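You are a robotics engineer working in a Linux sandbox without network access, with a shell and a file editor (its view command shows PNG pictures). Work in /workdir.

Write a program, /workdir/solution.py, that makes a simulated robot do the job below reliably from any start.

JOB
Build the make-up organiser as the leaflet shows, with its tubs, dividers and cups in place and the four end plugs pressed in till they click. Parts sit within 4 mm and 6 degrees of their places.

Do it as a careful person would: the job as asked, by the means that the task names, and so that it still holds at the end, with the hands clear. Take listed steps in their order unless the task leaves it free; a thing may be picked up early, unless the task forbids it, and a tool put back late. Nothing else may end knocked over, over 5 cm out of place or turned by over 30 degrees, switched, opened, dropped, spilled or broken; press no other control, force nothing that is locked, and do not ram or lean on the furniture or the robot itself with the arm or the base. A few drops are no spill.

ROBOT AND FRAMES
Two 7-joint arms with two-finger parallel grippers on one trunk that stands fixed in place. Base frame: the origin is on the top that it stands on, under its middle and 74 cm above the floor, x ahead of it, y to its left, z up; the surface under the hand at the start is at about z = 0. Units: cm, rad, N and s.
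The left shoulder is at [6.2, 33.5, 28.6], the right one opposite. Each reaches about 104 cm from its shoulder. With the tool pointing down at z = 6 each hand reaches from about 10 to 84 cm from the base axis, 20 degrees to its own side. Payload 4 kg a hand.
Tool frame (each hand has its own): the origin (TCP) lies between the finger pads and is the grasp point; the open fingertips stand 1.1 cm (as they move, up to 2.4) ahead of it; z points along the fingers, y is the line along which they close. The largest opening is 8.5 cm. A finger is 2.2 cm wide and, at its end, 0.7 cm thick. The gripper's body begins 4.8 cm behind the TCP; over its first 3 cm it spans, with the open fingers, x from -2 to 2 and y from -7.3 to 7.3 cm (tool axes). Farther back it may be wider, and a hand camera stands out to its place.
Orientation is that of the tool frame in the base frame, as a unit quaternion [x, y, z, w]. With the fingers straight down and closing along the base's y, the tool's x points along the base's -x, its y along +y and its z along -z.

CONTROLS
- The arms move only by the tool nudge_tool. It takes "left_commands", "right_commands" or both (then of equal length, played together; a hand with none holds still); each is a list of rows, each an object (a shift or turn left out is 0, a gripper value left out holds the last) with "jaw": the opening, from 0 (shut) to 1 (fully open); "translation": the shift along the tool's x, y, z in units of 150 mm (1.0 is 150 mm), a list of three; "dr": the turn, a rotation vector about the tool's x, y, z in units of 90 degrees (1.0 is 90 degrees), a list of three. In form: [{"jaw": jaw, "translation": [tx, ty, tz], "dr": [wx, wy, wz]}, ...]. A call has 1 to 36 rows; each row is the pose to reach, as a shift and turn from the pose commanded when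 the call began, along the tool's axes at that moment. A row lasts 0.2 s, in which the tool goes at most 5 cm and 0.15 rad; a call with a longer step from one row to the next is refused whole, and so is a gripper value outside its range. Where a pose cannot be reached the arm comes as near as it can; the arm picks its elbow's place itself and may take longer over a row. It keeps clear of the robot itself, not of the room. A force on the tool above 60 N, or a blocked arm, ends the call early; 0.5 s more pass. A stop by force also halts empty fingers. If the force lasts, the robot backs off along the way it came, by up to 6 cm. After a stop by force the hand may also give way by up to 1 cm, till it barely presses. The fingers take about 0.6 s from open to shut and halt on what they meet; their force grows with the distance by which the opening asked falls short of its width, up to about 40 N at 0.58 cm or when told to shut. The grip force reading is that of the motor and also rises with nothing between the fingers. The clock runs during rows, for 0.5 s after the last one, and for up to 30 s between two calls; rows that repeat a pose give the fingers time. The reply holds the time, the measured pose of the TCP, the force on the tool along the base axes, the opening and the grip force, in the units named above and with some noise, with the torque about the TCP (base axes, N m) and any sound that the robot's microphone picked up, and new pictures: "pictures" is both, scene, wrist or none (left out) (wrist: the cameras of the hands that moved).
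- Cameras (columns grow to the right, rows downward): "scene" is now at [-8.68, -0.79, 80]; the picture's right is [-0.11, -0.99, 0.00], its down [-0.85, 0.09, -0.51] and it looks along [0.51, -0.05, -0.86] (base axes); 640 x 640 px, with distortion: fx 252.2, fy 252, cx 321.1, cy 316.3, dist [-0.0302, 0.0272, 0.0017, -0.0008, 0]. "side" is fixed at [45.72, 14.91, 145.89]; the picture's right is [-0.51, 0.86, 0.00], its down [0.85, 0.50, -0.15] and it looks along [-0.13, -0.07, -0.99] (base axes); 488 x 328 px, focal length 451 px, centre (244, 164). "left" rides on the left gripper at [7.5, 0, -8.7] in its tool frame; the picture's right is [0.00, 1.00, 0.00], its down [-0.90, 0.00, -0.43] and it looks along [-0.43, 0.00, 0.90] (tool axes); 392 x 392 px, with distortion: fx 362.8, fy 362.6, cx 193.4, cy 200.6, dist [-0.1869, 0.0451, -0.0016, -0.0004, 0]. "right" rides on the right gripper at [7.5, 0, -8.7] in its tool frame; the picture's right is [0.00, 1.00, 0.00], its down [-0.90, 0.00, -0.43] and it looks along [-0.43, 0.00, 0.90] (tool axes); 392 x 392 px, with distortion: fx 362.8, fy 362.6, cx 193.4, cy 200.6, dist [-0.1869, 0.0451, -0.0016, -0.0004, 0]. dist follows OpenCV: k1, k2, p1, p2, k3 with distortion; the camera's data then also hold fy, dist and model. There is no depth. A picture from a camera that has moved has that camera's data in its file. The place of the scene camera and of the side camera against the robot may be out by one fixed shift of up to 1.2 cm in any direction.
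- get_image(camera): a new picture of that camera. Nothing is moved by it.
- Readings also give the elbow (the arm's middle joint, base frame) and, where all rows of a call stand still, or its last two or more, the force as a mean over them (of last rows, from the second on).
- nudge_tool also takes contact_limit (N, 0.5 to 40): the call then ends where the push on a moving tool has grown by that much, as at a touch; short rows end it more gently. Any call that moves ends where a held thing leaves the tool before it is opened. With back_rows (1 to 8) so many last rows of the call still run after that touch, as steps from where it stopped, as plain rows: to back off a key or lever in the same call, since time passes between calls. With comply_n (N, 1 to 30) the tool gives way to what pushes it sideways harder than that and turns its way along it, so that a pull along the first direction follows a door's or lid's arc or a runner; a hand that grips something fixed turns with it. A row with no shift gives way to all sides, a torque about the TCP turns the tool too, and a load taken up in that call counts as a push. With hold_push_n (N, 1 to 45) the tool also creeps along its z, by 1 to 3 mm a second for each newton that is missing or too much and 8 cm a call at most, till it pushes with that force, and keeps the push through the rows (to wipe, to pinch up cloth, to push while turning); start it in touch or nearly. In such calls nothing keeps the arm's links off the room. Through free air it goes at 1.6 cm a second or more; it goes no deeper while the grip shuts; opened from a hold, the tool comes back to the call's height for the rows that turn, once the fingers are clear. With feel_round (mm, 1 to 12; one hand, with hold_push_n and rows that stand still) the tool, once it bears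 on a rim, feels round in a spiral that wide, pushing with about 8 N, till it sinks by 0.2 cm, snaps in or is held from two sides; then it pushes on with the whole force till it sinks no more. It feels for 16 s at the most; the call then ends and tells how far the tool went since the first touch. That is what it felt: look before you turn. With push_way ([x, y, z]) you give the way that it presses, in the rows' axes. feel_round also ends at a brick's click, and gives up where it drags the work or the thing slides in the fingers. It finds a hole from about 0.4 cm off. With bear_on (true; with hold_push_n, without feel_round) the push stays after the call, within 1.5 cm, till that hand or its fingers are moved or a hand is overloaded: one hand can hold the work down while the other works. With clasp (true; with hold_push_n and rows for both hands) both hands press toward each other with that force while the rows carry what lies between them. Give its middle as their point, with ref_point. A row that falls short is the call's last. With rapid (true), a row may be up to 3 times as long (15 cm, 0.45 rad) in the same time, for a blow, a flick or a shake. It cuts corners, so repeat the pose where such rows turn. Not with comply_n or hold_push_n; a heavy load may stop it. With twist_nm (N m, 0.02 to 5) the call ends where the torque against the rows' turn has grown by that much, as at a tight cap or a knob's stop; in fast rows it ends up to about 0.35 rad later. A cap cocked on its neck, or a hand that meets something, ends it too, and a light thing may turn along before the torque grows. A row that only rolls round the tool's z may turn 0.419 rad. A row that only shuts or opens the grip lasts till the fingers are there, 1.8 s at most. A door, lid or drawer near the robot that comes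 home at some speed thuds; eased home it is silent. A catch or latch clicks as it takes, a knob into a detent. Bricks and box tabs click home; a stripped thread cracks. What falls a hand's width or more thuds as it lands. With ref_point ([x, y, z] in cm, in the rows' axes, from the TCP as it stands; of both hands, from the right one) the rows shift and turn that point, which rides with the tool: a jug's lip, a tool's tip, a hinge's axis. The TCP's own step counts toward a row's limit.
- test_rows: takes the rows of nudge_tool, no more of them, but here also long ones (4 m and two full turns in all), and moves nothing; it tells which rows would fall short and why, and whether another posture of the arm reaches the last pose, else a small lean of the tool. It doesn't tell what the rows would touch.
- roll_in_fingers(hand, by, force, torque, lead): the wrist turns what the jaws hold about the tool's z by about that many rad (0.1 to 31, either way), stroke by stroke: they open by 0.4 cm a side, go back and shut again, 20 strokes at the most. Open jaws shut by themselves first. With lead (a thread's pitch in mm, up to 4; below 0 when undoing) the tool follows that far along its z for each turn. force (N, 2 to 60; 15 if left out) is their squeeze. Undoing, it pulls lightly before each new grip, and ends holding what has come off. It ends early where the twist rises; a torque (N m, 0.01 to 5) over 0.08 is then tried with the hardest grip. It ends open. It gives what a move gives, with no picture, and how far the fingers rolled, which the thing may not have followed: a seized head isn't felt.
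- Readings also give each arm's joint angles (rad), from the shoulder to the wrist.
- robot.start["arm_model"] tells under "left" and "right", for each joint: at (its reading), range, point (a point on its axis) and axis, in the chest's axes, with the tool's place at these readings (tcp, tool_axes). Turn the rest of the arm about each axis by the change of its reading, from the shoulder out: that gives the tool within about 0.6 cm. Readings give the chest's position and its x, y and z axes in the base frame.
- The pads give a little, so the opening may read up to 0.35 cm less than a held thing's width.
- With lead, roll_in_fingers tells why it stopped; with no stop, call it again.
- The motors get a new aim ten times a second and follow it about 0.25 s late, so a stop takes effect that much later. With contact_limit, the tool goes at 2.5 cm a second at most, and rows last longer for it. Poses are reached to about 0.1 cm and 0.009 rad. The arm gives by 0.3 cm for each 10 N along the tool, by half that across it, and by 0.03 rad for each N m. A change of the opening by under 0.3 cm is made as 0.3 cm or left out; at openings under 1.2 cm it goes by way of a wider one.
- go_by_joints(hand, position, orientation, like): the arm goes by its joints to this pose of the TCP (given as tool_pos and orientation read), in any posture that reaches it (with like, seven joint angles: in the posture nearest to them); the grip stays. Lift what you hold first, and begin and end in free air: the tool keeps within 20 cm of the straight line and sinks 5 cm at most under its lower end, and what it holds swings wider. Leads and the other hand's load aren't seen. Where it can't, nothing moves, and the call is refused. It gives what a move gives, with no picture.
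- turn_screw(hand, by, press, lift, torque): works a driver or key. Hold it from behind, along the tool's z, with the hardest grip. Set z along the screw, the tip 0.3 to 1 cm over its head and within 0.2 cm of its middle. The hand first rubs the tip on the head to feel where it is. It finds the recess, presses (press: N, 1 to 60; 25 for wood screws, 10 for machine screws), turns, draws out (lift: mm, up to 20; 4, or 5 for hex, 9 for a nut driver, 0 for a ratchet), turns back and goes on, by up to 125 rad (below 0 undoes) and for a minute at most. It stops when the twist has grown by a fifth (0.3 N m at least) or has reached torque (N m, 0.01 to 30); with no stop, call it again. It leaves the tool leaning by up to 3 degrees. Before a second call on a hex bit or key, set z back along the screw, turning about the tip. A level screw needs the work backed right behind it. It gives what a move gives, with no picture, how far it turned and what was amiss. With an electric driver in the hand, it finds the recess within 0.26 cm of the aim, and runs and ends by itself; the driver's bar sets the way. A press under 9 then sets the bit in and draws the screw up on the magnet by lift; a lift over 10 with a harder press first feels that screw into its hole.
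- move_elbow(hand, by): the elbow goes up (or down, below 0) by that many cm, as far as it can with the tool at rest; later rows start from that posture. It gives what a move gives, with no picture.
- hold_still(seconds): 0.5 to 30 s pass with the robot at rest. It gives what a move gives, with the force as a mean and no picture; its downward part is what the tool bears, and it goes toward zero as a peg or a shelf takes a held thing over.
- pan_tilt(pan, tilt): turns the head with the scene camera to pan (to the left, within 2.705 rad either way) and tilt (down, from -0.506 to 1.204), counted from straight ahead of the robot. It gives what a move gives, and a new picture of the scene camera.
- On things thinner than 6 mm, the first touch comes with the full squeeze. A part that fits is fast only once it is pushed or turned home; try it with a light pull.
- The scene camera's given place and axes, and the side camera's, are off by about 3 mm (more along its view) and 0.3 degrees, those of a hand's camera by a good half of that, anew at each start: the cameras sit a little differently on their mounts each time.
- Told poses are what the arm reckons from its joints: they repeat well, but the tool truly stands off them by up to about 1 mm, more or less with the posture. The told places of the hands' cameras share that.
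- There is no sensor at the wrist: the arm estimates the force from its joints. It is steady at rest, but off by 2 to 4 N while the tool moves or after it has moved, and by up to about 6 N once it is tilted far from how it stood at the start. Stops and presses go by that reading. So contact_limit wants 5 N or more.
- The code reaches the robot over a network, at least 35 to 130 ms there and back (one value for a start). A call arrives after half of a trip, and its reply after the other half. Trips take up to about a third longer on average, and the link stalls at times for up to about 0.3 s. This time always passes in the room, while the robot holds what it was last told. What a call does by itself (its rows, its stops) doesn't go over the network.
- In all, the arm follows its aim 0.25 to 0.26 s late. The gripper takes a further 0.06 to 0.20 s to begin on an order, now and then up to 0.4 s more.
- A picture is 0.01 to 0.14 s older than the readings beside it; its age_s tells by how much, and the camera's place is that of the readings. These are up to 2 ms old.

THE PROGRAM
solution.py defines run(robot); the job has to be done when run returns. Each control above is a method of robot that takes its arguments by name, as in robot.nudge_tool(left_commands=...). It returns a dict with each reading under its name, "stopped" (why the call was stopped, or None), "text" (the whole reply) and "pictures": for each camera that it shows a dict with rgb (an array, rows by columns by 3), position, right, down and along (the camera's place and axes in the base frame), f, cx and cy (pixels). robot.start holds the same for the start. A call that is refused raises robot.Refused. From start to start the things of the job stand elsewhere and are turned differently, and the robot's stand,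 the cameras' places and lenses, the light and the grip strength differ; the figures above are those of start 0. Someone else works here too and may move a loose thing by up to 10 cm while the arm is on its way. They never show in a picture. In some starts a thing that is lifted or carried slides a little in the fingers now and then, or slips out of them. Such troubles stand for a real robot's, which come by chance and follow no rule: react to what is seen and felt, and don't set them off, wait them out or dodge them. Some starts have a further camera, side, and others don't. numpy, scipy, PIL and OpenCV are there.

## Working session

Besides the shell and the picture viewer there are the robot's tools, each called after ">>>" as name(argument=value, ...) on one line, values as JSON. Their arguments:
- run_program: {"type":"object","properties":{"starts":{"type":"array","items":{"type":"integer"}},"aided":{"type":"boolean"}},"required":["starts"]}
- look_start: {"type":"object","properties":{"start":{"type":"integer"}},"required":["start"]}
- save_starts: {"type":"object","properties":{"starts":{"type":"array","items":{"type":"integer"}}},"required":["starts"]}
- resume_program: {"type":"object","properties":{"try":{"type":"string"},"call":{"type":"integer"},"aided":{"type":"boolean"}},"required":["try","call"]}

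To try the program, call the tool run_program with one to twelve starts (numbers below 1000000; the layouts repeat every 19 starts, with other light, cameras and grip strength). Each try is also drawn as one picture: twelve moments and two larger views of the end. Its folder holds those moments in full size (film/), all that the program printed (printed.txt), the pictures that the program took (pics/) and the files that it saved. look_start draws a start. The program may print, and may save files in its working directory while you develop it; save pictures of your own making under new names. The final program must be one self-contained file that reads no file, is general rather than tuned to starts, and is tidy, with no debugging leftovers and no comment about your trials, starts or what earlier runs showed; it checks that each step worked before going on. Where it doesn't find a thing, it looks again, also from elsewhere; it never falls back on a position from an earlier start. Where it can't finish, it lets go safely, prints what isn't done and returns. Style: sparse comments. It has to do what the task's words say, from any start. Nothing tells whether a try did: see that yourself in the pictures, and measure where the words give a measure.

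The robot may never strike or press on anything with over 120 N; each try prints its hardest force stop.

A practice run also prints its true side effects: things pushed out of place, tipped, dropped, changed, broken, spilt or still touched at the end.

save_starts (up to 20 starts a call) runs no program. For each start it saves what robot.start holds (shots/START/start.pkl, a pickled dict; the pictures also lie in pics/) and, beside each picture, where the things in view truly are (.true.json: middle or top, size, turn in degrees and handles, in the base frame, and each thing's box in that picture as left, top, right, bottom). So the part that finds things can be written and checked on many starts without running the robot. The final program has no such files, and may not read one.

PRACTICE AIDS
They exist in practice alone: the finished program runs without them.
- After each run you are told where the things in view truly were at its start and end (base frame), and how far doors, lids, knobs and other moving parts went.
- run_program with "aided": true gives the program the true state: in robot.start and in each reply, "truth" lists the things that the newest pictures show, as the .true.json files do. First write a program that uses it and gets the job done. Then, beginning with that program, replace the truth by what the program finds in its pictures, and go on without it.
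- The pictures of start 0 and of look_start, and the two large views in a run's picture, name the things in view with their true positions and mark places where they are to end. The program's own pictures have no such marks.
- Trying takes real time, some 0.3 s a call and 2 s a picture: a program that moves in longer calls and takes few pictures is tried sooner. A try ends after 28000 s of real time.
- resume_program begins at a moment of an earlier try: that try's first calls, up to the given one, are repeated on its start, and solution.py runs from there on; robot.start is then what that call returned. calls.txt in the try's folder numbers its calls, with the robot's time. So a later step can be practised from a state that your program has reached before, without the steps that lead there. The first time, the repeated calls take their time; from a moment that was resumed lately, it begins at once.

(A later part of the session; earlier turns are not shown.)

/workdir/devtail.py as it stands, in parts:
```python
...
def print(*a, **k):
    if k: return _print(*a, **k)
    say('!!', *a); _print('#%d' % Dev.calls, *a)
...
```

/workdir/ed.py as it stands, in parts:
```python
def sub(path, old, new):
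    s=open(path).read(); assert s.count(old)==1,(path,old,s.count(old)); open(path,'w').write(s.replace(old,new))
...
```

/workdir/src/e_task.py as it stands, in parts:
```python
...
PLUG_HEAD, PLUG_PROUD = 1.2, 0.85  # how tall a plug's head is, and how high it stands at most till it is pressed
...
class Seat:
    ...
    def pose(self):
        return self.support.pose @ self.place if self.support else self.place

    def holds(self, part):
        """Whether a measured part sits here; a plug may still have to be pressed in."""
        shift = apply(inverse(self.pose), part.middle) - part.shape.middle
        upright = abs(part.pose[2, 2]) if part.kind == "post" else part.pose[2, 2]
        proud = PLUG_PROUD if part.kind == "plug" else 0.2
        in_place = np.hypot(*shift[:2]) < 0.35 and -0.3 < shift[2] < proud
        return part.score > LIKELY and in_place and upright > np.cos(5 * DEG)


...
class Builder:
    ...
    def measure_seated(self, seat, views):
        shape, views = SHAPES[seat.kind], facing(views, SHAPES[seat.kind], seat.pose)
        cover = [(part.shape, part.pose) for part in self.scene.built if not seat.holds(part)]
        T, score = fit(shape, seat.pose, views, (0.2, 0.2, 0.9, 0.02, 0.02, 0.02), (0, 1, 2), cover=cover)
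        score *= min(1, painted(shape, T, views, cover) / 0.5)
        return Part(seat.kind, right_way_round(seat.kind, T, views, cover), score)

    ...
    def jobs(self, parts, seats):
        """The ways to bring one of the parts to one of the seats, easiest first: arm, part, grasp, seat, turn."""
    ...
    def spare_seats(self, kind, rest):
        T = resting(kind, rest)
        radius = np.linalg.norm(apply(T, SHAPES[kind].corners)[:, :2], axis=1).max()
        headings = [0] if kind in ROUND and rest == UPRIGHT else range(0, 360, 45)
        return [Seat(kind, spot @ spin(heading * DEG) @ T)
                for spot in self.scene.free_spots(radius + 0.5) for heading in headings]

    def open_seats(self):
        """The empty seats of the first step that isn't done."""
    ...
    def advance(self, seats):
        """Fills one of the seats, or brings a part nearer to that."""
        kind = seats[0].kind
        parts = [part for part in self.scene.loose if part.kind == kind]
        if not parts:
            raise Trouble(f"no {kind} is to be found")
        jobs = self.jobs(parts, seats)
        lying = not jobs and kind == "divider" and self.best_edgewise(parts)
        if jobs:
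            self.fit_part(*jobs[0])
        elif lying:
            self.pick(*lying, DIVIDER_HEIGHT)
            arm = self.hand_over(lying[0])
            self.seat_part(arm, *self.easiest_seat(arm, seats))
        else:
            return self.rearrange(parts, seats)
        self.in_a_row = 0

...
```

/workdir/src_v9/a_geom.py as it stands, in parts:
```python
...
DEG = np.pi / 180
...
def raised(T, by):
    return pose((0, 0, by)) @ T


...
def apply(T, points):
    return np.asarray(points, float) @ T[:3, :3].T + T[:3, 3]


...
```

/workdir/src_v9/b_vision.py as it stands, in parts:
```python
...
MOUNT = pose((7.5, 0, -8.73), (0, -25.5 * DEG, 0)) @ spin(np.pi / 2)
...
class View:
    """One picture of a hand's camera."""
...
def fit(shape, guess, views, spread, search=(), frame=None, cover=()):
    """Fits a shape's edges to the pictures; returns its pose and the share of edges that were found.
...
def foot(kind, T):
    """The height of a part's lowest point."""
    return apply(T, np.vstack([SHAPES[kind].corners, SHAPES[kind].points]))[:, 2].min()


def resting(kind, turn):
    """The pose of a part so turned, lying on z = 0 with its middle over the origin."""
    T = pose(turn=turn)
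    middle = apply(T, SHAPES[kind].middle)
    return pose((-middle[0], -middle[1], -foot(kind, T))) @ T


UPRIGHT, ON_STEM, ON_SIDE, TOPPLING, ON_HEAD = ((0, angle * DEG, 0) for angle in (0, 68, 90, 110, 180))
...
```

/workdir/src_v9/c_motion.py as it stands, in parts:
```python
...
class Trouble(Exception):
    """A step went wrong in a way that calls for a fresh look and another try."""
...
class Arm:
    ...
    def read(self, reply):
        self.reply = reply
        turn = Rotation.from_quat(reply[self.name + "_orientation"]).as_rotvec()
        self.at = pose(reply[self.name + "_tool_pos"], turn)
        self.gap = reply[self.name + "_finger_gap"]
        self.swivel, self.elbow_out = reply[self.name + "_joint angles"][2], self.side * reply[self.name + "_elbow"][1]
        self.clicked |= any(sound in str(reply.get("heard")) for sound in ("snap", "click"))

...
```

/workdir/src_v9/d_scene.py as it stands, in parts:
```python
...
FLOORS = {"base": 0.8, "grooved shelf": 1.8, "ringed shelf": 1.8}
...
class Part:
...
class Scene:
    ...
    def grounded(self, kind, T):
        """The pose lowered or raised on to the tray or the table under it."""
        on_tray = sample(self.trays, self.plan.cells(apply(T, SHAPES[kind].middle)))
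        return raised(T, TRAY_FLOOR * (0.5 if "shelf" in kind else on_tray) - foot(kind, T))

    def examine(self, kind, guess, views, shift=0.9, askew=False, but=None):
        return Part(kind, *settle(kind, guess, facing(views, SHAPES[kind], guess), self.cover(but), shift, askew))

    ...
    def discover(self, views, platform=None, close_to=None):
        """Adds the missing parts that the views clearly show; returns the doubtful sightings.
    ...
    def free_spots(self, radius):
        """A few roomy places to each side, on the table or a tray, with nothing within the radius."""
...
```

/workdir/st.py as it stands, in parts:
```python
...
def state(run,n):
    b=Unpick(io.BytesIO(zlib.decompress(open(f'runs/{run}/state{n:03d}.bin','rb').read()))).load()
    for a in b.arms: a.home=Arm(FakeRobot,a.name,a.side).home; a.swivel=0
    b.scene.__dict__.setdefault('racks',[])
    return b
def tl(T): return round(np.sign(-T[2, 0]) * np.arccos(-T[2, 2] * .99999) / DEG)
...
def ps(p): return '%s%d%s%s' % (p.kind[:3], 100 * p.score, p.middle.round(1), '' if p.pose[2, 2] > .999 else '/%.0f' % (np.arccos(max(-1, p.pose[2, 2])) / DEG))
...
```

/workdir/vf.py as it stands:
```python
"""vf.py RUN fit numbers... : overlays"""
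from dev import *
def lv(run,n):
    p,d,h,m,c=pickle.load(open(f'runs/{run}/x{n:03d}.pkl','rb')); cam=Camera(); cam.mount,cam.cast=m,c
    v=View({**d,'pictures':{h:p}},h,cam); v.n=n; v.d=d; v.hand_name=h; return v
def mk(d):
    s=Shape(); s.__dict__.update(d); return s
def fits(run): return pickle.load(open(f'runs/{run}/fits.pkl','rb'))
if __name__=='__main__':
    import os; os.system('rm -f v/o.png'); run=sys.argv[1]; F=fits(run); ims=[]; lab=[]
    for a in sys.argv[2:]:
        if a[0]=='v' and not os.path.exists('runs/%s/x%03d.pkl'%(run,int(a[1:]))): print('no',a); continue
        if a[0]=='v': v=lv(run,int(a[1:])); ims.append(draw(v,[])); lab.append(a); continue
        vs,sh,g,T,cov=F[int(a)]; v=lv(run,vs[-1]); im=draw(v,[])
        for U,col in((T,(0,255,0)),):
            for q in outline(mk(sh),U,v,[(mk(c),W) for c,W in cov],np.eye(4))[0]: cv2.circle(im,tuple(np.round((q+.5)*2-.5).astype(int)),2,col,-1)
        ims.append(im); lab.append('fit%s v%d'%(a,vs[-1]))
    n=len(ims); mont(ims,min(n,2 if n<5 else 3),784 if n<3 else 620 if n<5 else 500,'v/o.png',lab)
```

View /workdir/v/o.png

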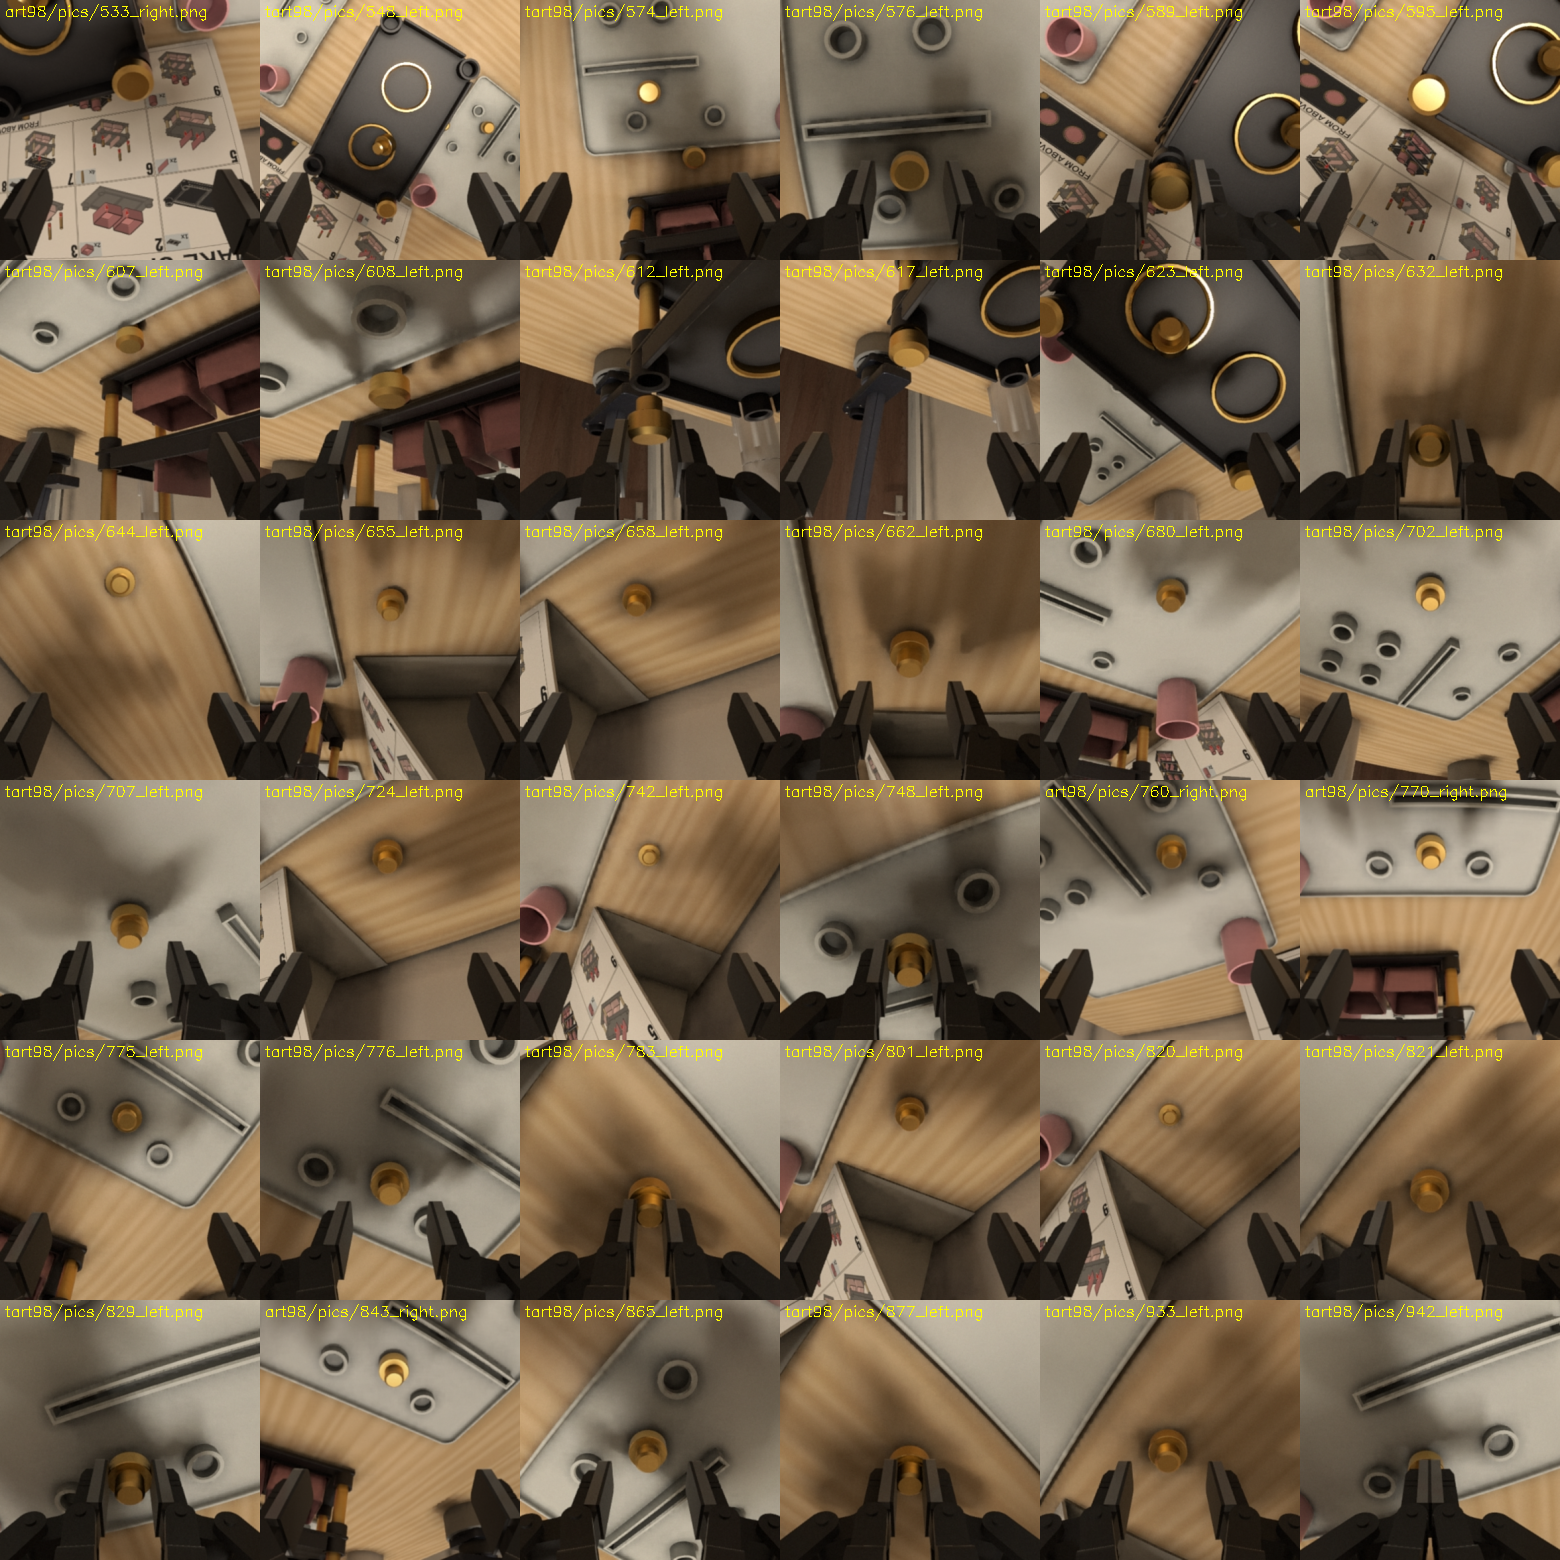

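```bash
cd /workdir && grep -n "^== plug\|^== cup" runs/046_start98/log.txt; sed -n 205,284p src/a_geom.py; cat src/c_motion.py
```

```text
433:== plug after call 334
460:== plug after call 355
490:== plug after call 379
577:== plug after call 457
605:== cup after call 479
631:== cup after call 499
def make_post():
    shape = Shape("gold")
    shape.tube(0, 0, 0, 0.8, 0.15, 8.35)
    for r, z in ((0.645, 0), (0.8, 0.15), (0.8, 8.35), (0.645, 8.5)):
        shape.ring(0, 0, r, z)
    return shape


def make_plug():
    shape = Shape("gold")
    shape.tube(0, 0, 0, 0.78, 0.05, 1.2)
    shape.tube(0, 0, 0, 1.25, 1.2, 2.2)
    shape.box((-0.66, 0.66), (-0.66, 0.66), (2.2, 2.5))
    for r, z in ((0.78, 0.05), (1.25, 1.2), (1.25, 2.2), (0.95, 2.5)):
        shape.ring(0, 0, r, z, 32)
    return shape


def make_cup():
    shape = Shape("pink")
    shape.tube(0, 0, 2.23, 2.5, 0.35, 6)
    shape.tube(0, 0, 0, 2.5, 0, 0.35)
    for r, z in ((2.5, 0), (2.23, 0.35), (2.23, 6), (2.5, 6)):
        shape.ring(0, 0, r, z, 40)
    return shape


def make_tub():
    shape = Shape("pink")
    shape.box((-3.3, 3.3), (-4.2, 4.2), (0, 0.3))
    for s in SIGNS:
        shape.box((s * 3.34, s * 3.6), (-4.5, 4.5), (0.25, 3.95))
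        shape.box((-3.6, 3.6), (s * 4.24, s * 4.5), (0.25, 3.95))
    for inset, z in ((0, 0.25), (0, 3.95), (0.26, 3.95)):
        shape.rect(0, 0, 3.6 - inset, 4.5 - inset, z, 0.8, 0.4)
    return shape


def make_divider():
    shape = Shape("pink")
    shape.box((-0.18, 0.18), (-6, 6), (0, 4.2))
    for s, z in product(SIGNS, (0, 4.2)):
        shape.line((s * 0.18, -5.9, z), (s * 0.18, 5.9, z))
        shape.line((-0.15, s * 6, z), (0.15, s * 6, z), 0.1)
    for a, b in product(SIGNS, SIGNS):
        shape.line((a * 0.18, b * 6, 0.2), (a * 0.18, b * 6, 4.0), 0.5)
    return shape


SHAPES = {"base": make_base(), "grooved shelf": make_shelf(False), "ringed shelf": make_shelf(True),
          "post": make_post(), "plug": make_plug(), "cup": make_cup(), "tub": make_tub(), "divider": make_divider()}
ROUND = ("post", "plug", "cup")
HOLDERS = {"post": Shape(), "divider": Shape()}
HOLDERS["post"].tube(0, 0, 0, 1.2, 0, 1.6)
HOLDERS["divider"].box((-0.55, 0.55), (-6.4, 6.4), (0, 1.2))
PLUG_RING = Shape()
PLUG_RING.tube(0, 0, 0, 1.35, 0, 0.9)
MOUTHS = {"cup": Shape(), "tub": Shape()}
MOUTHS["cup"].ring(0, 0, 2.37, 6)
MOUTHS["tub"].rect(0, 0, 3.47, 4.37, 3.95, 0.8)


def flip(kind):
    """Turns a part over about its middle."""
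    return pose(SHAPES[kind].middle) @ DOWN @ pose(-SHAPES[kind].middle)


def fingertip(gap):
    """How far the fingertips stand ahead of the tool's origin."""
    return np.sqrt(5.7 ** 2 - (gap / 2 - 0.55) ** 2) - 3.28


def make_hand(gap):
    shape, tip, half = Shape(), fingertip(gap), gap / 2
    for s in SIGNS:
        shape.box((-1.1, 1.1), (s * half, s * (half + 0.7)), (tip - 3.75, tip))
        for back, out, wide in ((1.2, 1.35, 0.9), (2.5, 1.9, 1.2), (3.8, 3.0, 1.8)):
            shape.box((-wide, wide), (s * (half + 0.3), s * (half + out)), (tip - back - 3, tip - back))
    shape.box((-2, 2), (-5.6 - 0.2 * gap, 5.6 + 0.2 * gap), (-9, min(-4.8, tip - 6.5)))
    return shape


# ---------------------------------------------------------------- moving the arms

SHOULDER = np.array([6, 33, 28.58])
UPPER_ARM, FOREARM, HAND_LENGTH = 42.08, 31.43, 30.95
OPEN = 8.5
TALL, CLIMB = 150, 34  # what stands for a wall, and how far a hand rises to get over something
MARGINS = (0.25, 0.7, 1.4, 2.6)
SAG = 1.4  # room for a held part to slide down in the fingers


class Trouble(Exception):
    """A step went wrong in a way that calls for a fresh look and another try."""


def pointing(at, heading, tilt=0.0):
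    """A tool pose with the fingers down; a positive tilt leans the wrist to the camera's side."""
    return pose(at, (0, 0, heading)) @ lean(-tilt) @ DOWN


def joint_angles(tools, side):
    """The joints for an array of tool poses, with the elbow straight above the line from shoulder to wrist."""
    mirror = np.diag([1, side, 1, 1])
    tools = mirror @ np.asarray(tools) @ mirror
    wrist = tools[:, :3, 3] - HAND_LENGTH * tools[:, :3, 2] - SHOULDER
    span = np.linalg.norm(wrist, axis=1)
    azimuth = np.arctan2(wrist[:, 1], wrist[:, 0])
    elbow = np.arccos(np.clip((span ** 2 - UPPER_ARM ** 2 - FOREARM ** 2) / (2 * UPPER_ARM * FOREARM), -1, 1))
    upper = np.arccos(wrist[:, 2] / span) - np.arctan2(FOREARM * np.sin(elbow), UPPER_ARM + FOREARM * np.cos(elbow))
    forearm = Rotation.from_euler("ZY", np.c_[azimuth, upper + elbow]).as_matrix()
    W = forearm.transpose(0, 2, 1) @ tools[:, :3, :3] * (-1, -1, 1)
    return np.c_[-azimuth, upper, 0 * span, elbow, np.arctan2(W[:, 1, 2], W[:, 0, 2]),
                 np.arccos(np.clip(W[:, 2, 2], -1, 1)), np.arctan2(W[:, 2, 1], -W[:, 2, 0])]


def joint_room(tools, side):
    """How far (rad) the tightest joint is from its working range; below 0 the pose is out of reach."""
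    q = joint_angles(tools, side)
    return np.min([1.5 - abs(q[:, 0]), q[:, 3] - 0.3, 2.49 - q[:, 3], 1.9 - abs(q[:, 4]), q[:, 5] - 0.3,
                   2.0 - q[:, 5], 2.85 - abs(q[:, 6])], 0)


def elbow_may_swing(tools, side):
    """Per tool pose, whether the elbow stands far out with the wrist nearly straight, so that a turn swings it fast."""
    q = joint_angles(tools, side)
    return (SHOULDER[1] - UPPER_ARM * np.sin(q[:, 1]) * np.sin(q[:, 0]) > 24) & (q[:, 5] < 1.1)


def box_points(low, high, pitch):
    """Points on a box's faces."""
    axes = [np.linspace(a, b, int(np.ceil((b - a) / pitch)) + 1) for a, b in zip(low, high)]
    points = np.stack(np.meshgrid(*axes), -1).reshape(-1, 3)
    return points[((points == low) | (points == high)).any(1)]


def hand_points(gap):
    """Points on the outside of fingers, palm, camera and wrist, in the tool's frame."""
    boxes = [(box, 0.75 if box[5] > 0.8 else 1.3) for box in np.array(make_hand(gap).boxes)]
    boxes += [(np.array(box), 2) for box in ((4, -3, -12.5, 10.8, 3, -7.5), (-6, -3.5, -12, -2, 3.5, -7),
                                             (-4, -4, -17, 4, 4, -8.5), (0, -5.7, -17, 8.8, 5.7, -13.5))]
    boxes.append((np.array((-4.5, -4.5, -35, 4.5, 4.5, -17)), 3))
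    return np.vstack([box_points(box[:3], box[3:], pitch) for box, pitch in boxes])


def pad_ends(gap):
    return np.array([(x, s * gap / 2, fingertip(gap)) for x in (-1.1, -0.55, 0, 0.55, 1.1) for s in SIGNS])


class Terrain:
    """The height of whatever stands in the way, widened by each of the margins."""

    def __init__(self, plan, height):
        self.plan = plan
        self.levels = [cv2.dilate(height.astype(np.float32), disc(margin)) + 0.5 * margin for margin in MARGINS]

    def lift(self, tools, points):
        """For each margin and tool pose, how far it has to rise for the points to be clear."""
        tools = np.asarray(tools, np.float32)
        points = points.astype(np.float32) @ tools[:, :3, :3].transpose(0, 2, 1) + tools[:, None, :3, 3]
        cells = self.plan.cells(points)
        return np.array([(sample(level, cells) - points[..., 2]).max(1) for level in self.levels])


def between(A, B, step=4.0, turn=0.12, extra_turns=0):
    """Poses from A to B that start and end gently, turning about the vertical the short way or a longer one."""
    heading = (heading_of(B) - heading_of(A) + np.pi) % (2 * np.pi) - np.pi + 2 * np.pi * extra_turns
    rest = turn_of(inverse(A) @ spin(-heading) @ B)
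    n = int(np.ceil(1.3 * max(distance(A, B) / step, (abs(heading) + np.linalg.norm(rest)) / turn, 0.1)))
    speed = np.minimum(1, (0.5 + np.minimum(np.arange(n), np.arange(n)[::-1])) / (0.2 * n))
    path = []
    for share in np.cumsum(speed) / speed.sum():
        T = spin(share * heading) @ A @ pose(turn=share * rest)
        T[:3, 3] = A[:3, 3] + share * (B[:3, 3] - A[:3, 3])
        path.append(T)
    return path


def arch(across, terrain, points, floor, low):
    """The poses raised over the floor and over what lies under them, closely if low."""
    z = np.array([T[2, 3] for T in across])
    lifts = terrain.lift(across, points)[:3 if low else 4] + (0.3 + SAG * low)
    lift = np.where(lifts < CLIMB, lifts, -np.inf).max(0)
    lift[lifts[0] >= CLIMB] = TALL
    need = z + np.maximum(lift, [floor - apply(T, points)[:, 2].min() for T in across])
    need = np.maximum(need, min(z[0], z[-1]) if low else z)
    need[[0, -1]] = np.maximum(need, z)[[0, -1]]
    rows = np.arange(len(z))
    if not low:
        need = np.minimum(np.maximum.accumulate(need), np.maximum.accumulate(need[::-1])[::-1])
    need = (need - (3 if low else 2) * np.maximum(abs(rows - rows[:, None]) - 1, 0)).max(1)
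    return [raised(T, by) for T, by in zip(across, need - z)]


def route(A, B, side, terrain, points, carrying):
    """A way up from A, across and down to B that keeps the points clear; None if there is none.

    What is carried goes low and slowly, so that it would not fall far."""
    def leg(start, end):
        ways = [between(start, end, step, extra_turns=extra) for extra in (0, 1, -1)]
        return max(ways, key=lambda way: min(room, joint_room(way, side).min()))

    floor, step = (3.3, 2) if carrying else (10.5, 4)
    room = min(0, *joint_room([A, B], side)) - 0.02
    hub = pointing((40, 20 * side, max(A[2, 3], B[2, 3])), np.pi)
    for stops, higher in product(([A, B], [A, hub, B]), (0, 6, 14)):
        across = [A] + [T for start, end in zip(stops, stops[1:]) for T in leg(start, end)]
        across = arch(across, terrain, points, floor + higher, carrying)
        if max(T[2, 3] for T in across) < 50 and joint_room(across, side).min() > room:
            return between(A, across[0], 3) + across[1:] + between(across[-1], B, 0.75 * step)
    return None


class Arm:
    def __init__(self, robot, name, side):
        self.robot, self.name, self.side = robot, name, side
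        self.camera = Camera()
        self.load, self.grip, self.origin, self.clicked = None, None, None, False
        self.home = pointing((45, 43 * side, 32), np.pi)
        self.read(robot.start)
        self.aim = self.at

    def read(self, reply):
        self.reply = reply
        turn = Rotation.from_quat(reply[self.name + "_orientation"]).as_rotvec()
        self.at = pose(reply[self.name + "_tool_pos"], turn)
        self.gap = reply[self.name + "_finger_gap"]
        self.swivel, self.elbow_out = reply[self.name + "_joint angles"][2], self.side * reply[self.name + "_elbow"][1]
        self.clicked |= any(sound in str(reply.get("heard")) for sound in ("snap", "click"))

    def points(self, gap=None):
        """Points on the hand and on what it holds, in the tool's frame."""
        points = hand_points(self.gap if gap is None else gap)
        if self.load:
            return np.vstack([points, apply(self.grip, np.vstack([self.load.shape.points, self.load.shape.corners]))])
        return points

    def call(self, path, gap=None, **options):
        """Plays one call's worth of poses; tells whether the tool got to the last."""
        steps = [inverse(self.aim) @ T for T in path]
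        rows = [{"translation": (step[:3, 3] / 15).round(6).tolist(),
                 "dr": (turn_of(step) / (np.pi / 2)).round(6).tolist()} for step in steps]
        if gap is not None:
            rows[0]["jaw"] = float(np.clip(gap / OPEN, 0, 1))
        self.read(self.robot.nudge_tool(**{self.name + "_commands": rows}, **options))
        stopped, error = self.reply["stopped"], inverse(path[-1]) @ self.at
        arrived = not stopped and np.linalg.norm(error[:3, 3]) < 0.8 and np.linalg.norm(turn_of(error)) < 0.06
        # rows count from the commanded pose, which the reading shows only with some scatter
        trust = 0.3 + 0.6 * ramp(distance(self.aim, path[-1]), 3, 20)
        self.aim = path[-1] @ pose(trust * error[:3, 3], 0.3 * turn_of(error)) if arrived else self.at
        if self.load and "left the" in (stopped or ""):
            self.load = None
            raise Trouble("the part slipped out of the fingers")
        return arrived

    def keep_elbow_in(self, target):
        """As the hand turns, the elbow tends to swing outward, where a wall may stand."""
        for _ in range(2):
            if self.swivel < -0.3 and self.elbow_out > 37 or self.swivel < -0.5 and self.side * target[1, 3] > 10:
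                self.read(self.robot.move_elbow(hand=self.name, by=20))

    def follow(self, path, gap=None, look=False, **options):
        """Plays a path of any length; with look, takes a picture at its end."""
        path = list(path) + [path[-1]] * 2 * look
        while path:
            cautious = np.clip((44 - self.elbow_out) / 30, 0.15, 0.45)
            n, widest = 1, np.where(elbow_may_swing(path[:36], self.side), cautious, 1.3)
            while n < len(widest) and angle_between(self.aim, path[n]) < widest[n]:
                n += 1
            part, path = path[:n], path[n:]
            far = len(path) > 4 or distance(self.aim, part[-1]) + 40 * angle_between(self.aim, part[-1]) > 12
            if far or self.elbow_out > 42 and not self.load:
                self.keep_elbow_in(part[-1])
            if not self.call(part, gap, **options, **({"pictures": "wrist"} if look and not path else {})):
                return False
        return True

    def go(self, path, gap=None, look=False):
        """Follows a path that ought to be free."""
        if not self.follow(path, gap, look):
            raise Trouble(f"the {self.name} arm was held up: {self.reply['stopped'] or 'out of reach'}")
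        return View(self.reply, self.name, self.camera) if look else None

    def move(self, target, gap=None, look=False, step=3.0):
        return self.go(between(self.aim, target, step), gap, look)

    def feel(self, target, step, limit):
        """Goes straight toward the target till a touch; tells whether it got there untouched."""
        return self.follow(between(self.aim, target, step, 0.05), contact_limit=limit)

    def push(self, force, rows=5, **options):
        """Bears straight down with that force."""
        self.call([self.aim] * rows, hold_push_n=force, push_way=(-self.aim[2, :3]).tolist(), **options)
        self.aim = self.at

    def rise(self, by):
        """Goes straight up; a push leaves the commanded pose below the measured one, so it may take several goes."""
        target = raised(self.at, by)
        for _ in range(3):
            self.follow(between(self.aim, target, 1.2))
            self.aim = self.at
            if self.at[2, 3] > target[2, 3] - 0.5:
                return

    def jaws(self, gap):
        self.call([self.aim] * 3, gap)

    def unwind(self, target):
        """Takes the plain posture at the target, by the joints."""
        like = joint_angles([target], self.side)[0].tolist()
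        self.read(self.robot.go_by_joints(hand=self.name, position=target[:3, 3].tolist(), like=like,
                                          orientation=Rotation.from_matrix(target[:3, :3]).as_quat().tolist()))
        self.aim = self.at
```

```bash
cd /workdir && cat > u4.py <<'E'
from st import *
import time
b=state('046_start98',457)
sc=b.scene
seats=b.open_seats(); print('seats',[s.pose[:3,3] for s in seats]); print([ps(p) for p in sc.loose])
plug=[p for p in sc.loose if p.kind=='plug'][0]
names=dict(zip((UPRIGHT,ON_STEM,ON_SIDE,TOPPLING,ON_HEAD),('up','stem','side','topple','head')))
print('spots',[T[:3,3] for T in sc.free_spots(2)])
for at in ((50,32,0),(28,-17,.5),(36,30,.5)):
  for r in (ON_HEAD,ON_SIDE,ON_STEM,UPRIGHT):
    plug.pose=pose(at)@resting('plug',r); t=time.time()
    out=[len(b.jobs([plug],seats))]
    for rest in (UPRIGHT,ON_STEM,ON_SIDE,TOPPLING,ON_HEAD):
        out.append((names[rest],len(b.jobs([plug],b.spare_seats('plug',rest)))))
    print(at,names[r],out,'%.0fs'%(time.time()-t))
E
timeout 560 python u4.py
```

```text
seats [array([25.1 , -1.07, 18.99])]
['cup72[44.4 19.6  3.5]', 'cup69[ 42.  -16.9   3.5]', 'plu85[31.3 15.7  1.3]']
spots [array([53.8, 30.8,  0. ]), array([15. , -8.4,  0. ]), array([15. , 19.6,  0. ]), array([35.4, -8. ,  0. ]), array([15. ,  1.6,  0. ]), array([ 34. , -50.4,   0. ])]
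(50, 32, 0) head [0, ('up', 0), ('stem', 0), ('side', 0), ('topple', 0), ('head', 24)] 2s
(50, 32, 0) side [0, ('up', 0), ('stem', 3), ('side', 13), ('topple', 0), ('head', 0)] 2s
(50, 32, 0) stem [2, ('up', 1), ('stem', 99), ('side', 35), ('topple', 0), ('head', 0)] 3s
(50, 32, 0) up [11, ('up', 41), ('stem', 35), ('side', 2), ('topple', 0), ('head', 0)] 3s
(28, -17, 0.5) head [0, ('up', 0), ('stem', 0), ('side', 5), ('topple', 44), ('head', 456)] 4s
(28, -17, 0.5) side [2, ('up', 0), ('stem', 143), ('side', 139), ('topple', 92), ('head', 8)] 5s
(28, -17, 0.5) stem [13, ('up', 26), ('stem', 281), ('side', 97), ('topple', 0), ('head', 0)] 5s
(28, -17, 0.5) up [30, ('up', 127), ('stem', 87), ('side', 9), ('topple', 0), ('head', 0)] 6s
(36, 30, 0.5) head [0, ('up', 0), ('stem', 0), ('side', 1), ('topple', 23), ('head', 280)] 3s
(36, 30, 0.5) side [2, ('up', 3), ('stem', 73), ('side', 33), ('topple', 0), ('head', 0)] 3s
(36, 30, 0.5) stem [7, ('up', 25), ('stem', 168), ('side', 44), ('topple', 0), ('head', 0)] 3s
(36, 30, 0.5) up [16, ('up', 76), ('stem', 48), ('side', 2), ('topple', 0), ('head', 0)] 4s
```

```bash
cd /workdir && cat > u5.py <<'E'
from st import *
import json,glob
b=state('046_start98',457); sc=b.scene
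def load(n,gap=8.5):
    f=glob.glob('runs/045_start98/pics/%d_*.json'%n)[0][:-5]
    j=json.load(open(f+'.json')); j['rgb']=cv2.imread(f+'.png')[...,::-1]; h=f.split('_')[-1]
    axes=np.array([j['right'],j['down'],j['along']]).T
    R=Rotation.from_matrix(axes@MOUNT[:3,:3].T)
    pos=np.array(j['position'])-R.apply(MOUNT[:3,3])
    return View({'pictures':{h:j},h+'_finger_gap':gap,h+'_tool_pos':pos},h,b.arms[h=='right'].camera)
seats=b.open_seats()
plug=[p for p in sc.loose if p.kind=='plug'][0]; sc.loose.remove(plug)
names=dict(zip((UPRIGHT,ON_STEM,ON_SIDE,TOPPLING,ON_HEAD),('up','stem','side','topple','head')))
for n in (623,624,632,661,662,670,706,707,718,743,748,775,776,783,820,821,829,864,865,877,932,933,942):
    v=load(n); print(n,v.tool[:3,3],'tilt',tl(v.tool))
for put,ns in ((632,(644,655,658)),(670,(680,694,702)),(718,(724,731,736)),(748,(760,764,770)),(783,(801,807,812))):
    t=load(put).tool; at=apply(t,(0,0,1.5))*(1,1,0)
    near=Part('plug',sc.grounded('plug',pose(at)@resting('plug',ON_HEAD)))
    sc.discover([load(n) for n in ns],close_to=near)
    p=[p for p in sc.loose if p.kind=='plug']
    if not p: print('none'); continue
    out=[len(b.jobs(p,seats))]
    for rest in (UPRIGHT,ON_STEM,ON_SIDE,TOPPLING,ON_HEAD):
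        out.append((names[rest],len(b.jobs(p,b.spare_seats('plug',rest)))))
    print(put,ps(p[0]),'foot %.2f'%foot('plug',p[0].pose),out); sc.loose.remove(p[0])
E
timeout 560 python u5.py
```

```text
623 [34.11  9.32 26.68] tilt 1
624 [38.12  5.62 24.86] tilt 0
632 [54.09 31.47  5.11] tilt 0
661 [54.32 28.65 12.82] tilt 15
662 [54.27 29.07  5.92] tilt 15
670 [36.09 31.9   4.62] tilt 15
706 [35.89 32.22 13.27] tilt 15
707 [37.   31.18  6.42] tilt 15
718 [53.77 31.88  4.73] tilt 15
743 [53.77 30.77  5.72] tilt 0
748 [ 27.72 -18.5    4.48] tilt 0
775 [ 25.91 -15.54  12.91] tilt 0
776 [ 27.57 -17.91   6.26] tilt 0
783 [54.12 31.29  4.93] tilt 0
820 [55.13 29.31 19.6 ] tilt 0
821 [53.82 30.85  5.75] tilt 0
829 [ 27.77 -18.48   4.54] tilt 0
864 [ 25.28 -21.12  12.72] tilt -1
865 [ 27.81 -18.77   6.33] tilt -1
877 [53.7  30.89  4.94] tilt 0
932 [55.04 29.18 19.66] tilt 0
933 [53.9  30.89  5.75] tilt 0
942 [ 28.03 -18.19   6.2 ] tilt 0
632 plu83[54.3 29.1  1.1]/180 foot -0.09 [0, ('up', 0), ('stem', 0), ('side', 0), ('topple', 0), ('head', 0)]
670 plu83[36.3 31.9  1.6]/180 foot 0.40 [0, ('up', 0), ('stem', 0), ('side', 0), ('topple', 0), ('head', 0)]
718 plu80[53.8 30.7  1.1]/180 foot -0.11 [0, ('up', 0), ('stem', 0), ('side', 0), ('topple', 0), ('head', 0)]
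748 plu82[ 27.8 -18.5   1.7]/180 foot 0.43 [0, ('up', 0), ('stem', 0), ('side', 0), ('topple', 0), ('head', 0)]
783 plu81[53.8 30.9  1.1]/180 foot -0.14 [0, ('up', 0), ('stem', 0), ('side', 0), ('topple', 0), ('head', 0)]
```

```bash
cd /workdir && cat > u6.py <<'E'
import json,glob,sys,os,numpy as np
for run in sys.argv[1:]:
    fs=sorted(glob.glob(f'runs/{run}/pics/*.json'),key=lambda f:int(os.path.basename(f).split('_')[0]))
    print(run,open(f'runs/{run}/printed.txt').read())
    print(' '.join('%s%s(%d,%d,%d)'%(os.path.basename(f).split('_')[0],os.path.basename(f).split('_')[1][0],*json.load(open(f))['position']) for f in fs if 'true' not in f)[:3300])
E
python u6.py 045_start88 045_start91
```

```text
045_start88 Trouble: no post can be taken up.
The organiser is built.

000l(41,22,33) 000s(-31,63,80) 000s(-14,-2,113) 000r(36,-12,37) 012l(29,43,46) 013l(47,45,46) 015l(45,25,46) 016l(41,8,46) 018l(27,7,46) 019l(29,26,46) 025r(29,-44,46) 027r(47,-45,46) 028r(45,-26,46) 030r(42,-8,45) 031r(28,-8,46) 033r(29,-26,46) 045l(27,20,21) 054l(41,20,19) 057l(31,10,19) 063l(17,23,21) 076l(30,29,19) 081l(26,14,19) 088r(31,-9,21) 097r(31,-24,19) 106r(21,-13,19) 109r(12,-12,20) 113r(23,-6,20) 115r(34,-12,20) 119l(31,-16,21) 123l(37,46,18) 124l(35,50,13) 132l(38,-5,11) 138l(34,-7,18) 141r(37,-37,15) 143r(34,-40,11) 148r(63,-30,8) 163r(55,-44,21) 170r(59,-31,18) 174r(49,-36,18) 180r(40,5,28) 182r(64,-42,21) 183r(67,-38,16) 189r(33,9,15) 194r(31,4,22) 196r(36,-18,20) 198r(35,-19,17) 203r(45,0,16) 210r(46,0,20) 212r(29,-13,17) 213r(27,-15,15) 221r(43,-11,14) 226r(44,-14,17) 228r(38,-29,19) 229r(36,-29,17) 234r(30,4,16) 240r(31,3,20) 245l(35,25,20) 246l(34,26,17) 250l(28,-8,16) 256l(29,-9,20) 260l(19,4,28) 269l(55,44,29) 270l(53,51,16) 283l(22,-1,23) 289l(19,4,37) 296l(39,29,19) 297l(37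,29,13) 303l(34,-8,22) 308l(33,-10,28) 312r(38,-20,19) 313r(34,-20,13) 319r(26,15,22) 325r(26,18,28) 328l(38,44,20) 329l(37,44,17) 343l(29,6,25) 348l(27,6,29) 354l(30,48,20) 355l(29,47,17) 362l(29,-3,25) 368l(28,-3,29) 372l(36,35,17) 373l(33,35,15) 377l(32,10,23) 382l(35,10,26) 387l(30,44,46) 388l(47,45,46) 389l(45,26,46) 390l(41,8,46) 391l(27,8,46) 393l(29,26,46) 398r(30,-44,46) 399r(48,-45,46) 400r(45,-26,46) 401r(41,-8,46) 402r(28,-8,46) 403r(29,-26,46) 406r(31,-19,17) 407r(28,-21,15) 411r(31,-6,23) 416r(33,-8,26) 417r(40,4,37) 421r(47,-25,29) 422r(52,-31,16) 428r(38,-1,32) 434r(40,4,46) 435r(40,-12,19) 436r(41,-11,13) 442r(33,16,31) 448r(34,14,34) 456r(35,-12,19) 457r(36,-12,13) 462r(37,8,31) 469r(38,6,34) 478l(39,26,21) 479l(38,26,13) 484l(23,0,30) 489l(22,2,34) 501l(32,19,18) 502l(31,20,11) 506l(31,0,29) 511l(30,0,32) 518l(45,31,19) 520l(46,32,16) 530l(24,6,32) 545l(26,6,37) 553r(45,-20,19) 554r(46,-21,16) 558r(35,2,32) 564r(34,2,37)
045_start91 Trouble: no post can be taken up.
The organiser is built.

000l(42,37,35) 000s(39,77,92) 000s(-19,75,80) 000r(37,-8,35) 011l(30,44,46) 012l(48,45,46) 013l(45,26,46) 015l(42,8,46) 016l(28,8,46) 017l(30,26,46) 023r(30,-44,46) 025r(48,-45,46) 026r(46,-26,46) 028r(42,-8,46) 029r(28,-8,46) 030r(30,-26,46) 039l(27,16,18) 052l(33,36,18) 059l(42,20,18) 067r(24,-9,21) 077r(32,-22,19) 080r(35,-8,19) 086r(33,-13,21) 090r(40,0,19) 092r(26,-4,19) 101l(27,39,19) 107l(31,25,19) 118l(18,32,23) 130l(50,29,24) 138l(31,29,24) 155l(21,46,24) 165l(50,6,25) 166l(35,54,20) 167l(35,57,14) 172l(42,14,13) 178l(42,10,20) 180r(44,-1,21) 181r(37,-34,18) 183r(35,-38,13) 187r(43,-1,11) 193r(45,2,18) 195r(34,-16,21) 196r(34,-16,19) 201r(36,11,18) 206r(36,11,18) 212r(35,11,22) 214r(30,-13,20) 215r(29,-14,17) 221r(43,6,16) 226r(44,5,20) 231l(32,51,21) 232l(32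,51,19) 242l(30,-12,18) 248l(30,-12,22) 253l(37,51,22) 254l(37,51,19) 264l(31,-10,18) 270l(31,-10,22) 271l(32,-4,28) 273l(40,36,29) 274l(47,39,16) 278l(39,0,23) 284l(32,-3,37) 286l(40,36,19) 287l(39,36,13) 291l(46,9,21) 298l(47,9,28) 301r(39,-17,19) 302r(34,-17,13) 306r(42,2,21) 312r(47,3,28) 313r(39,-25,20) 314r(37,-25,17) 318r(33,6,25) 324r(33,5,29) 326l(30,55,25) 327l(30,55,17) 334l(40,5,25) 340l(41,4,29) 342l(33,49,20) 343l(32,48,17) 348l(38,-3,25) 354l(40,-3,29) 357l(30,44,46) 358l(48,45,46) 359l(46,26,46) 360l(42,8,46) 361l(28,8,46) 362l(30,26,46) 366r(30,-44,46) 368r(48,-45,45) 369r(46,-26,46) 370r(42,-8,46) 371r(28,-8,46) 372r(30,-26,46) 375r(31,-20,20) 376r(30,-20,17) 384r(40,-14,25) 390r(41,-15,29) 391r(32,-4,37) 392r(46,-40,29) 393r(51,-35,16) 397r(39,-1,32) 403r(32,-4,45) 406r(36,-20,18) 407r(35,-20,11) 412r(30,5,29) 417r(29,7,32) 427l(36,29,15) 428l(34,30,9) 433l(29,7,27) 438l(29,8,31) 449l(33,37,17) 450l(33,36,11) 454l(38,0,29) 459l(36,0,33) 467l(21,-19,24) 468l(26,-16,11) 473l(27,0,29) 490l(28,0,32) 506r(49,-17,19) 507r(49,-18,16) 511r(32,0,32) 516r(32,2,37) 522l(47,31,19) 523l(47,32,15) 527l(35,11,32) 532l(35,10,37)
```

```bash
cd /workdir && cat ed.py && cat > u7.py <<'E'
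from st import *
b=state('046_start98',457); sc=b.scene; seats=b.open_seats()
plug=[p for p in sc.loose if p.kind=='plug'][0]; sc.loose.remove(plug)
names=dict(zip((UPRIGHT,ON_STEM,ON_SIDE,TOPPLING,ON_HEAD),('up','stem','side','topple','head')))
for kind,rs in (('plug',(ON_HEAD,ON_SIDE,ON_STEM,UPRIGHT)),('post',(ON_SIDE,))):
  for r in rs:
    for dz in (0,-.1,-.2):
      p=Part(kind,pose((36,32,.5+dz))@resting(kind,r)); sc.loose.append(p)
      out=[len(b.jobs([p],seats)) if kind=='plug' else '-']
      for rest in (UPRIGHT,ON_SIDE,TOPPLING,ON_HEAD):
        out.append((names[rest],len(b.jobs([p],b.spare_seats(kind,rest)))))
      print(kind,names[r],dz,out); sc.loose.remove(p)
E
timeout 560 python u7.py
```

```text
def sub(path, old, new):
    s=open(path).read(); assert s.count(old)==1,(path,old,s.count(old)); open(path,'w').write(s.replace(old,new))
def between(path, a, b, new):
    s=open(path).read(); i=s.index(a); j=s.index(b,i) if b else len(s); open(path,'w').write(s[:i]+new+s[j:])
A,B,C,D,E=('/workdir/src/'+f for f in('a_geom.py','b_vision.py','c_motion.py','d_scene.py','e_task.py'))
plug head 0 [0, ('up', 0), ('side', 1), ('topple', 23), ('head', 240)]
plug head -0.1 [0, ('up', 0), ('side', 0), ('topple', 0), ('head', 0)]
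plug head -0.2 [0, ('up', 0), ('side', 0), ('topple', 0), ('head', 0)]
plug side 0 [2, ('up', 3), ('side', 33), ('topple', 0), ('head', 0)]
plug side -0.1 [0, ('up', 0), ('side', 0), ('topple', 0), ('head', 0)]
plug side -0.2 [0, ('up', 0), ('side', 0), ('topple', 0), ('head', 0)]
plug stem 0 [7, ('up', 25), ('side', 44), ('topple', 0), ('head', 0)]
plug stem -0.1 [6, ('up', 21), ('side', 39), ('topple', 0), ('head', 0)]
plug stem -0.2 [5, ('up', 15), ('side', 26), ('topple', 0), ('head', 0)]
plug up 0 [14, ('up', 66), ('side', 2), ('topple', 0), ('head', 0)]
plug up -0.1 [14, ('up', 66), ('side', 2), ('topple', 0), ('head', 0)]
plug up -0.2 [14, ('up', 66), ('side', 2), ('topple', 0), ('head', 0)]
post side 0 ['-', ('up', 2), ('side', 60), ('topple', 64), ('head', 16)]
post side -0.1 ['-', ('up', 0), ('side', 0), ('topple', 0), ('head', 0)]
post side -0.2 ['-', ('up', 0), ('side', 0), ('topple', 0), ('head', 0)]
```

```bash
cd /workdir && python - <<'E'
import pickle,numpy as np
np.set_printoptions(precision=2,suppress=True,linewidth=200)
R=pickle.load(open('u2.pkl','rb'))
print(np.sort([r[5][1] for r in R if r[2]=='tub' and r[5][2]>.55 and len(r[3])==1]))
from ed import *
sub(D,'''    def examine(self, kind''','''    def unsink(self):
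        """Raises the small loose parts that were measured as a little sunk into the table or a tray."""
        for part in self.loose:
            sunk = self.grounded(part.kind, part.pose)[2, 3] - part.pose[2, 3]
            if 0 < sunk < 0.3 and part.kind not in FLOORS:
                part.pose = raised(part.pose, sunk)

    def examine(self, kind''')
sub(E,'''            raise Trouble(f"no {kind} is to be found")
''','''            raise Trouble(f"no {kind} is to be found")
        self.scene.unsink()
''')
sub(E,'''        T, score = fit(shape, seat.pose, views, (0.2, 0.2, 0.9, 0.02, 0.02, 0.02), (0, 1, 2), cover=cover)
''','''        spread, axes = (0.2, 0.2, 0.9, 0.02, 0.02, 0.02), (0, 1, 2)
        if seat.kind == "tub":  # it may lean on one side of its frame
            spread, axes = (0.4, 0.4, 0.4, 0.06, 0.06, 0.03), range(6)
        T, score = fit(shape, seat.pose, views, spread, axes, cover=cover)
''')
sub(E,'''        proud = PLUG_PROUD if part.kind == "plug" else 0.2
''','''        proud, slant = PLUG_PROUD if part.kind == "plug" else 0.2, 2 if part.kind == "tub" else 5
''')
sub(E,'upright > np.cos(5 * DEG)','upright > np.cos(slant * DEG)')
E
grep -n "adopt_seated\|\.holds" src/*.py; cat ex7.py | head -30; python - <<'E'
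import re
for l in open('/workdir/runs/045_start98/calls.txt').read().splitlines()[654:662]: print(l)
E
```

```text
[0.07 0.12 0.17 0.23 0.23 0.23 0.26 0.27 0.29 0.3  0.31 0.31 0.33 0.35 0.36 0.39 0.41 0.44 0.44 0.47 0.48 0.49 0.5  0.5  0.54 0.57 0.61 0.61 0.62 0.64 0.64 0.69 0.69 0.73 0.74 0.74 0.79 0.81 0.85
 0.9  1.08 1.08 1.24 1.26 1.28 1.42 1.64 1.77 2.   2.44 2.6  2.76 2.83 2.85 2.98 3.06 3.18 3.3  3.32 3.39 3.49 3.52 3.8 ]
src/e_task.py:300:            self.adopt_seated(near)
src/e_task.py:306:    def adopt_seated(self, views):
src/e_task.py:310:            if self.scene.missing(seat.kind) and part.score > SURE and seat.holds(part):
src/e_task.py:321:                self.adopt_seated(views)
src/e_task.py:364:        cover = [(part.shape, part.pose) for part in self.scene.built if not seat.holds(part)]
src/e_task.py:476:            seats = [seat for seat in seats if not any(map(seat.holds, done))]
src/e_task.py:580:            if seat.holds(seen):
def cf(seat, out, stages, off):
    corner = out * (3.6, 4.5, 0)
    tipped = pose(turn=(-5 * DEG * out[1], 6 * DEG * out[0], 0))
    return [seat.pose @ pose(off) @ pose(corner + along * out + (0, 0, up)) @ (tipped if t else pose()) @ pose(-corner) for along, up, t in stages]
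S0 = ((-0.3, 1.0, 1), (-0.3, 0.17, 1), (0.24, 0.17, 1), (0.2, 0.12, 0), (0.2, -0.4, 0))
S1 = ((-0.3, 1.0, 1), (-0.3, 0.03, 1), (0.24, 0.03, 1), (0.1, 0.03, 0), (0.1, -0.4, 0))
SD = ((0, 1.0, 0), (0, -0.4, 0))
def experiment(b):
    seats = b.open_seats(); parts = [p for p in b.scene.loose if p.kind == 'tub']
    arm, part, grasp, seat, turn = b.jobs(parts, seats)[0]
    b.check_stack(b.look_at(arm, seat.pose @ turn @ grasp, seat.support), seat.support, 0.8)
    b.pick(arm, part, grasp, 0.25)
    inner = np.array([-np.sign(seat.place[0, 3]), 1, 0])
    trials = [('D', SD, inner, inner * (a, 0, 0)) for a in (0, .1, .2, .3, -.1, -.2, -.3)] + [('D', SD, inner, inner * (0, a, 0)) for a in (.1, .2, .3, -.1, -.2, -.3)]
    for name, st, out in (('S0 in', S0, inner), ('S1 in', S1, inner), ('S1 out', S1, inner * (-1, 1, 0))):
        trials += [(name, st, out, out * (a, a, 0) + (0, 0, z)) for a, z in ((0, 0), (.2, 0), (-.2, 0), (0, .12), (.2, .12), (.2, -.12), (-.2, -.12))]
    for name, st, out, off in trials:
        b.align(arm, seat, turn); target = b.align(arm, seat, turn)
        tools = [arm.aim] + [T @ turn @ inverse(arm.grip) for T in cf(seat, out, st, off)]
        arm.follow([T for A, B in zip(tools, tools[1:]) for T in between(A, B, 0.22, 0.04)], contact_limit=10)
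        arm.push(10); d = apply(inverse(seat.pose), arm.at[:3, 3]) - apply(inverse(seat.pose), target[:3, 3]); gap = arm.gap
        arm.jaws(1.6)
        t = Dev.robot.get_image(camera=arm.name)['truth']
        base = next(x for x in t if 'base' in x['name']); tub = min((x for x in t if 'tub' in x['name']), key=lambda x: np.hypot(*(np.array(x['centre']) - base['centre'])[:2]))
        rel = apply(inverse(pose(base['centre'], (0, 0, heading_of(seat.pose)))), tub['centre']) - seat.place[:3, 3]
        say('TRIAL', name, np.array(off), 'tool', d, 'gap', gap, 'tub', rel[:2], tub['centre'][2], tub['tilt'], 'base', base['centre'][:2])
        arm.load = None; arm.rise(3.5)
        views = [b.look_at(arm, arm.aim, Part('tub', seat.pose))]
        b.scene.measure_stack(views, seat.support, 0.6)
        part.pose = seat.pose @ turn
655 1630.1 s nudge_tool
656 1631.3 s nudge_tool
657 1632.5 s nudge_tool
658 1634.8 s nudge_tool
659 1637.5 s nudge_tool
660 1639.0 s nudge_tool
661 1640.2 s nudge_tool
662 1642.5 s nudge_tool
```

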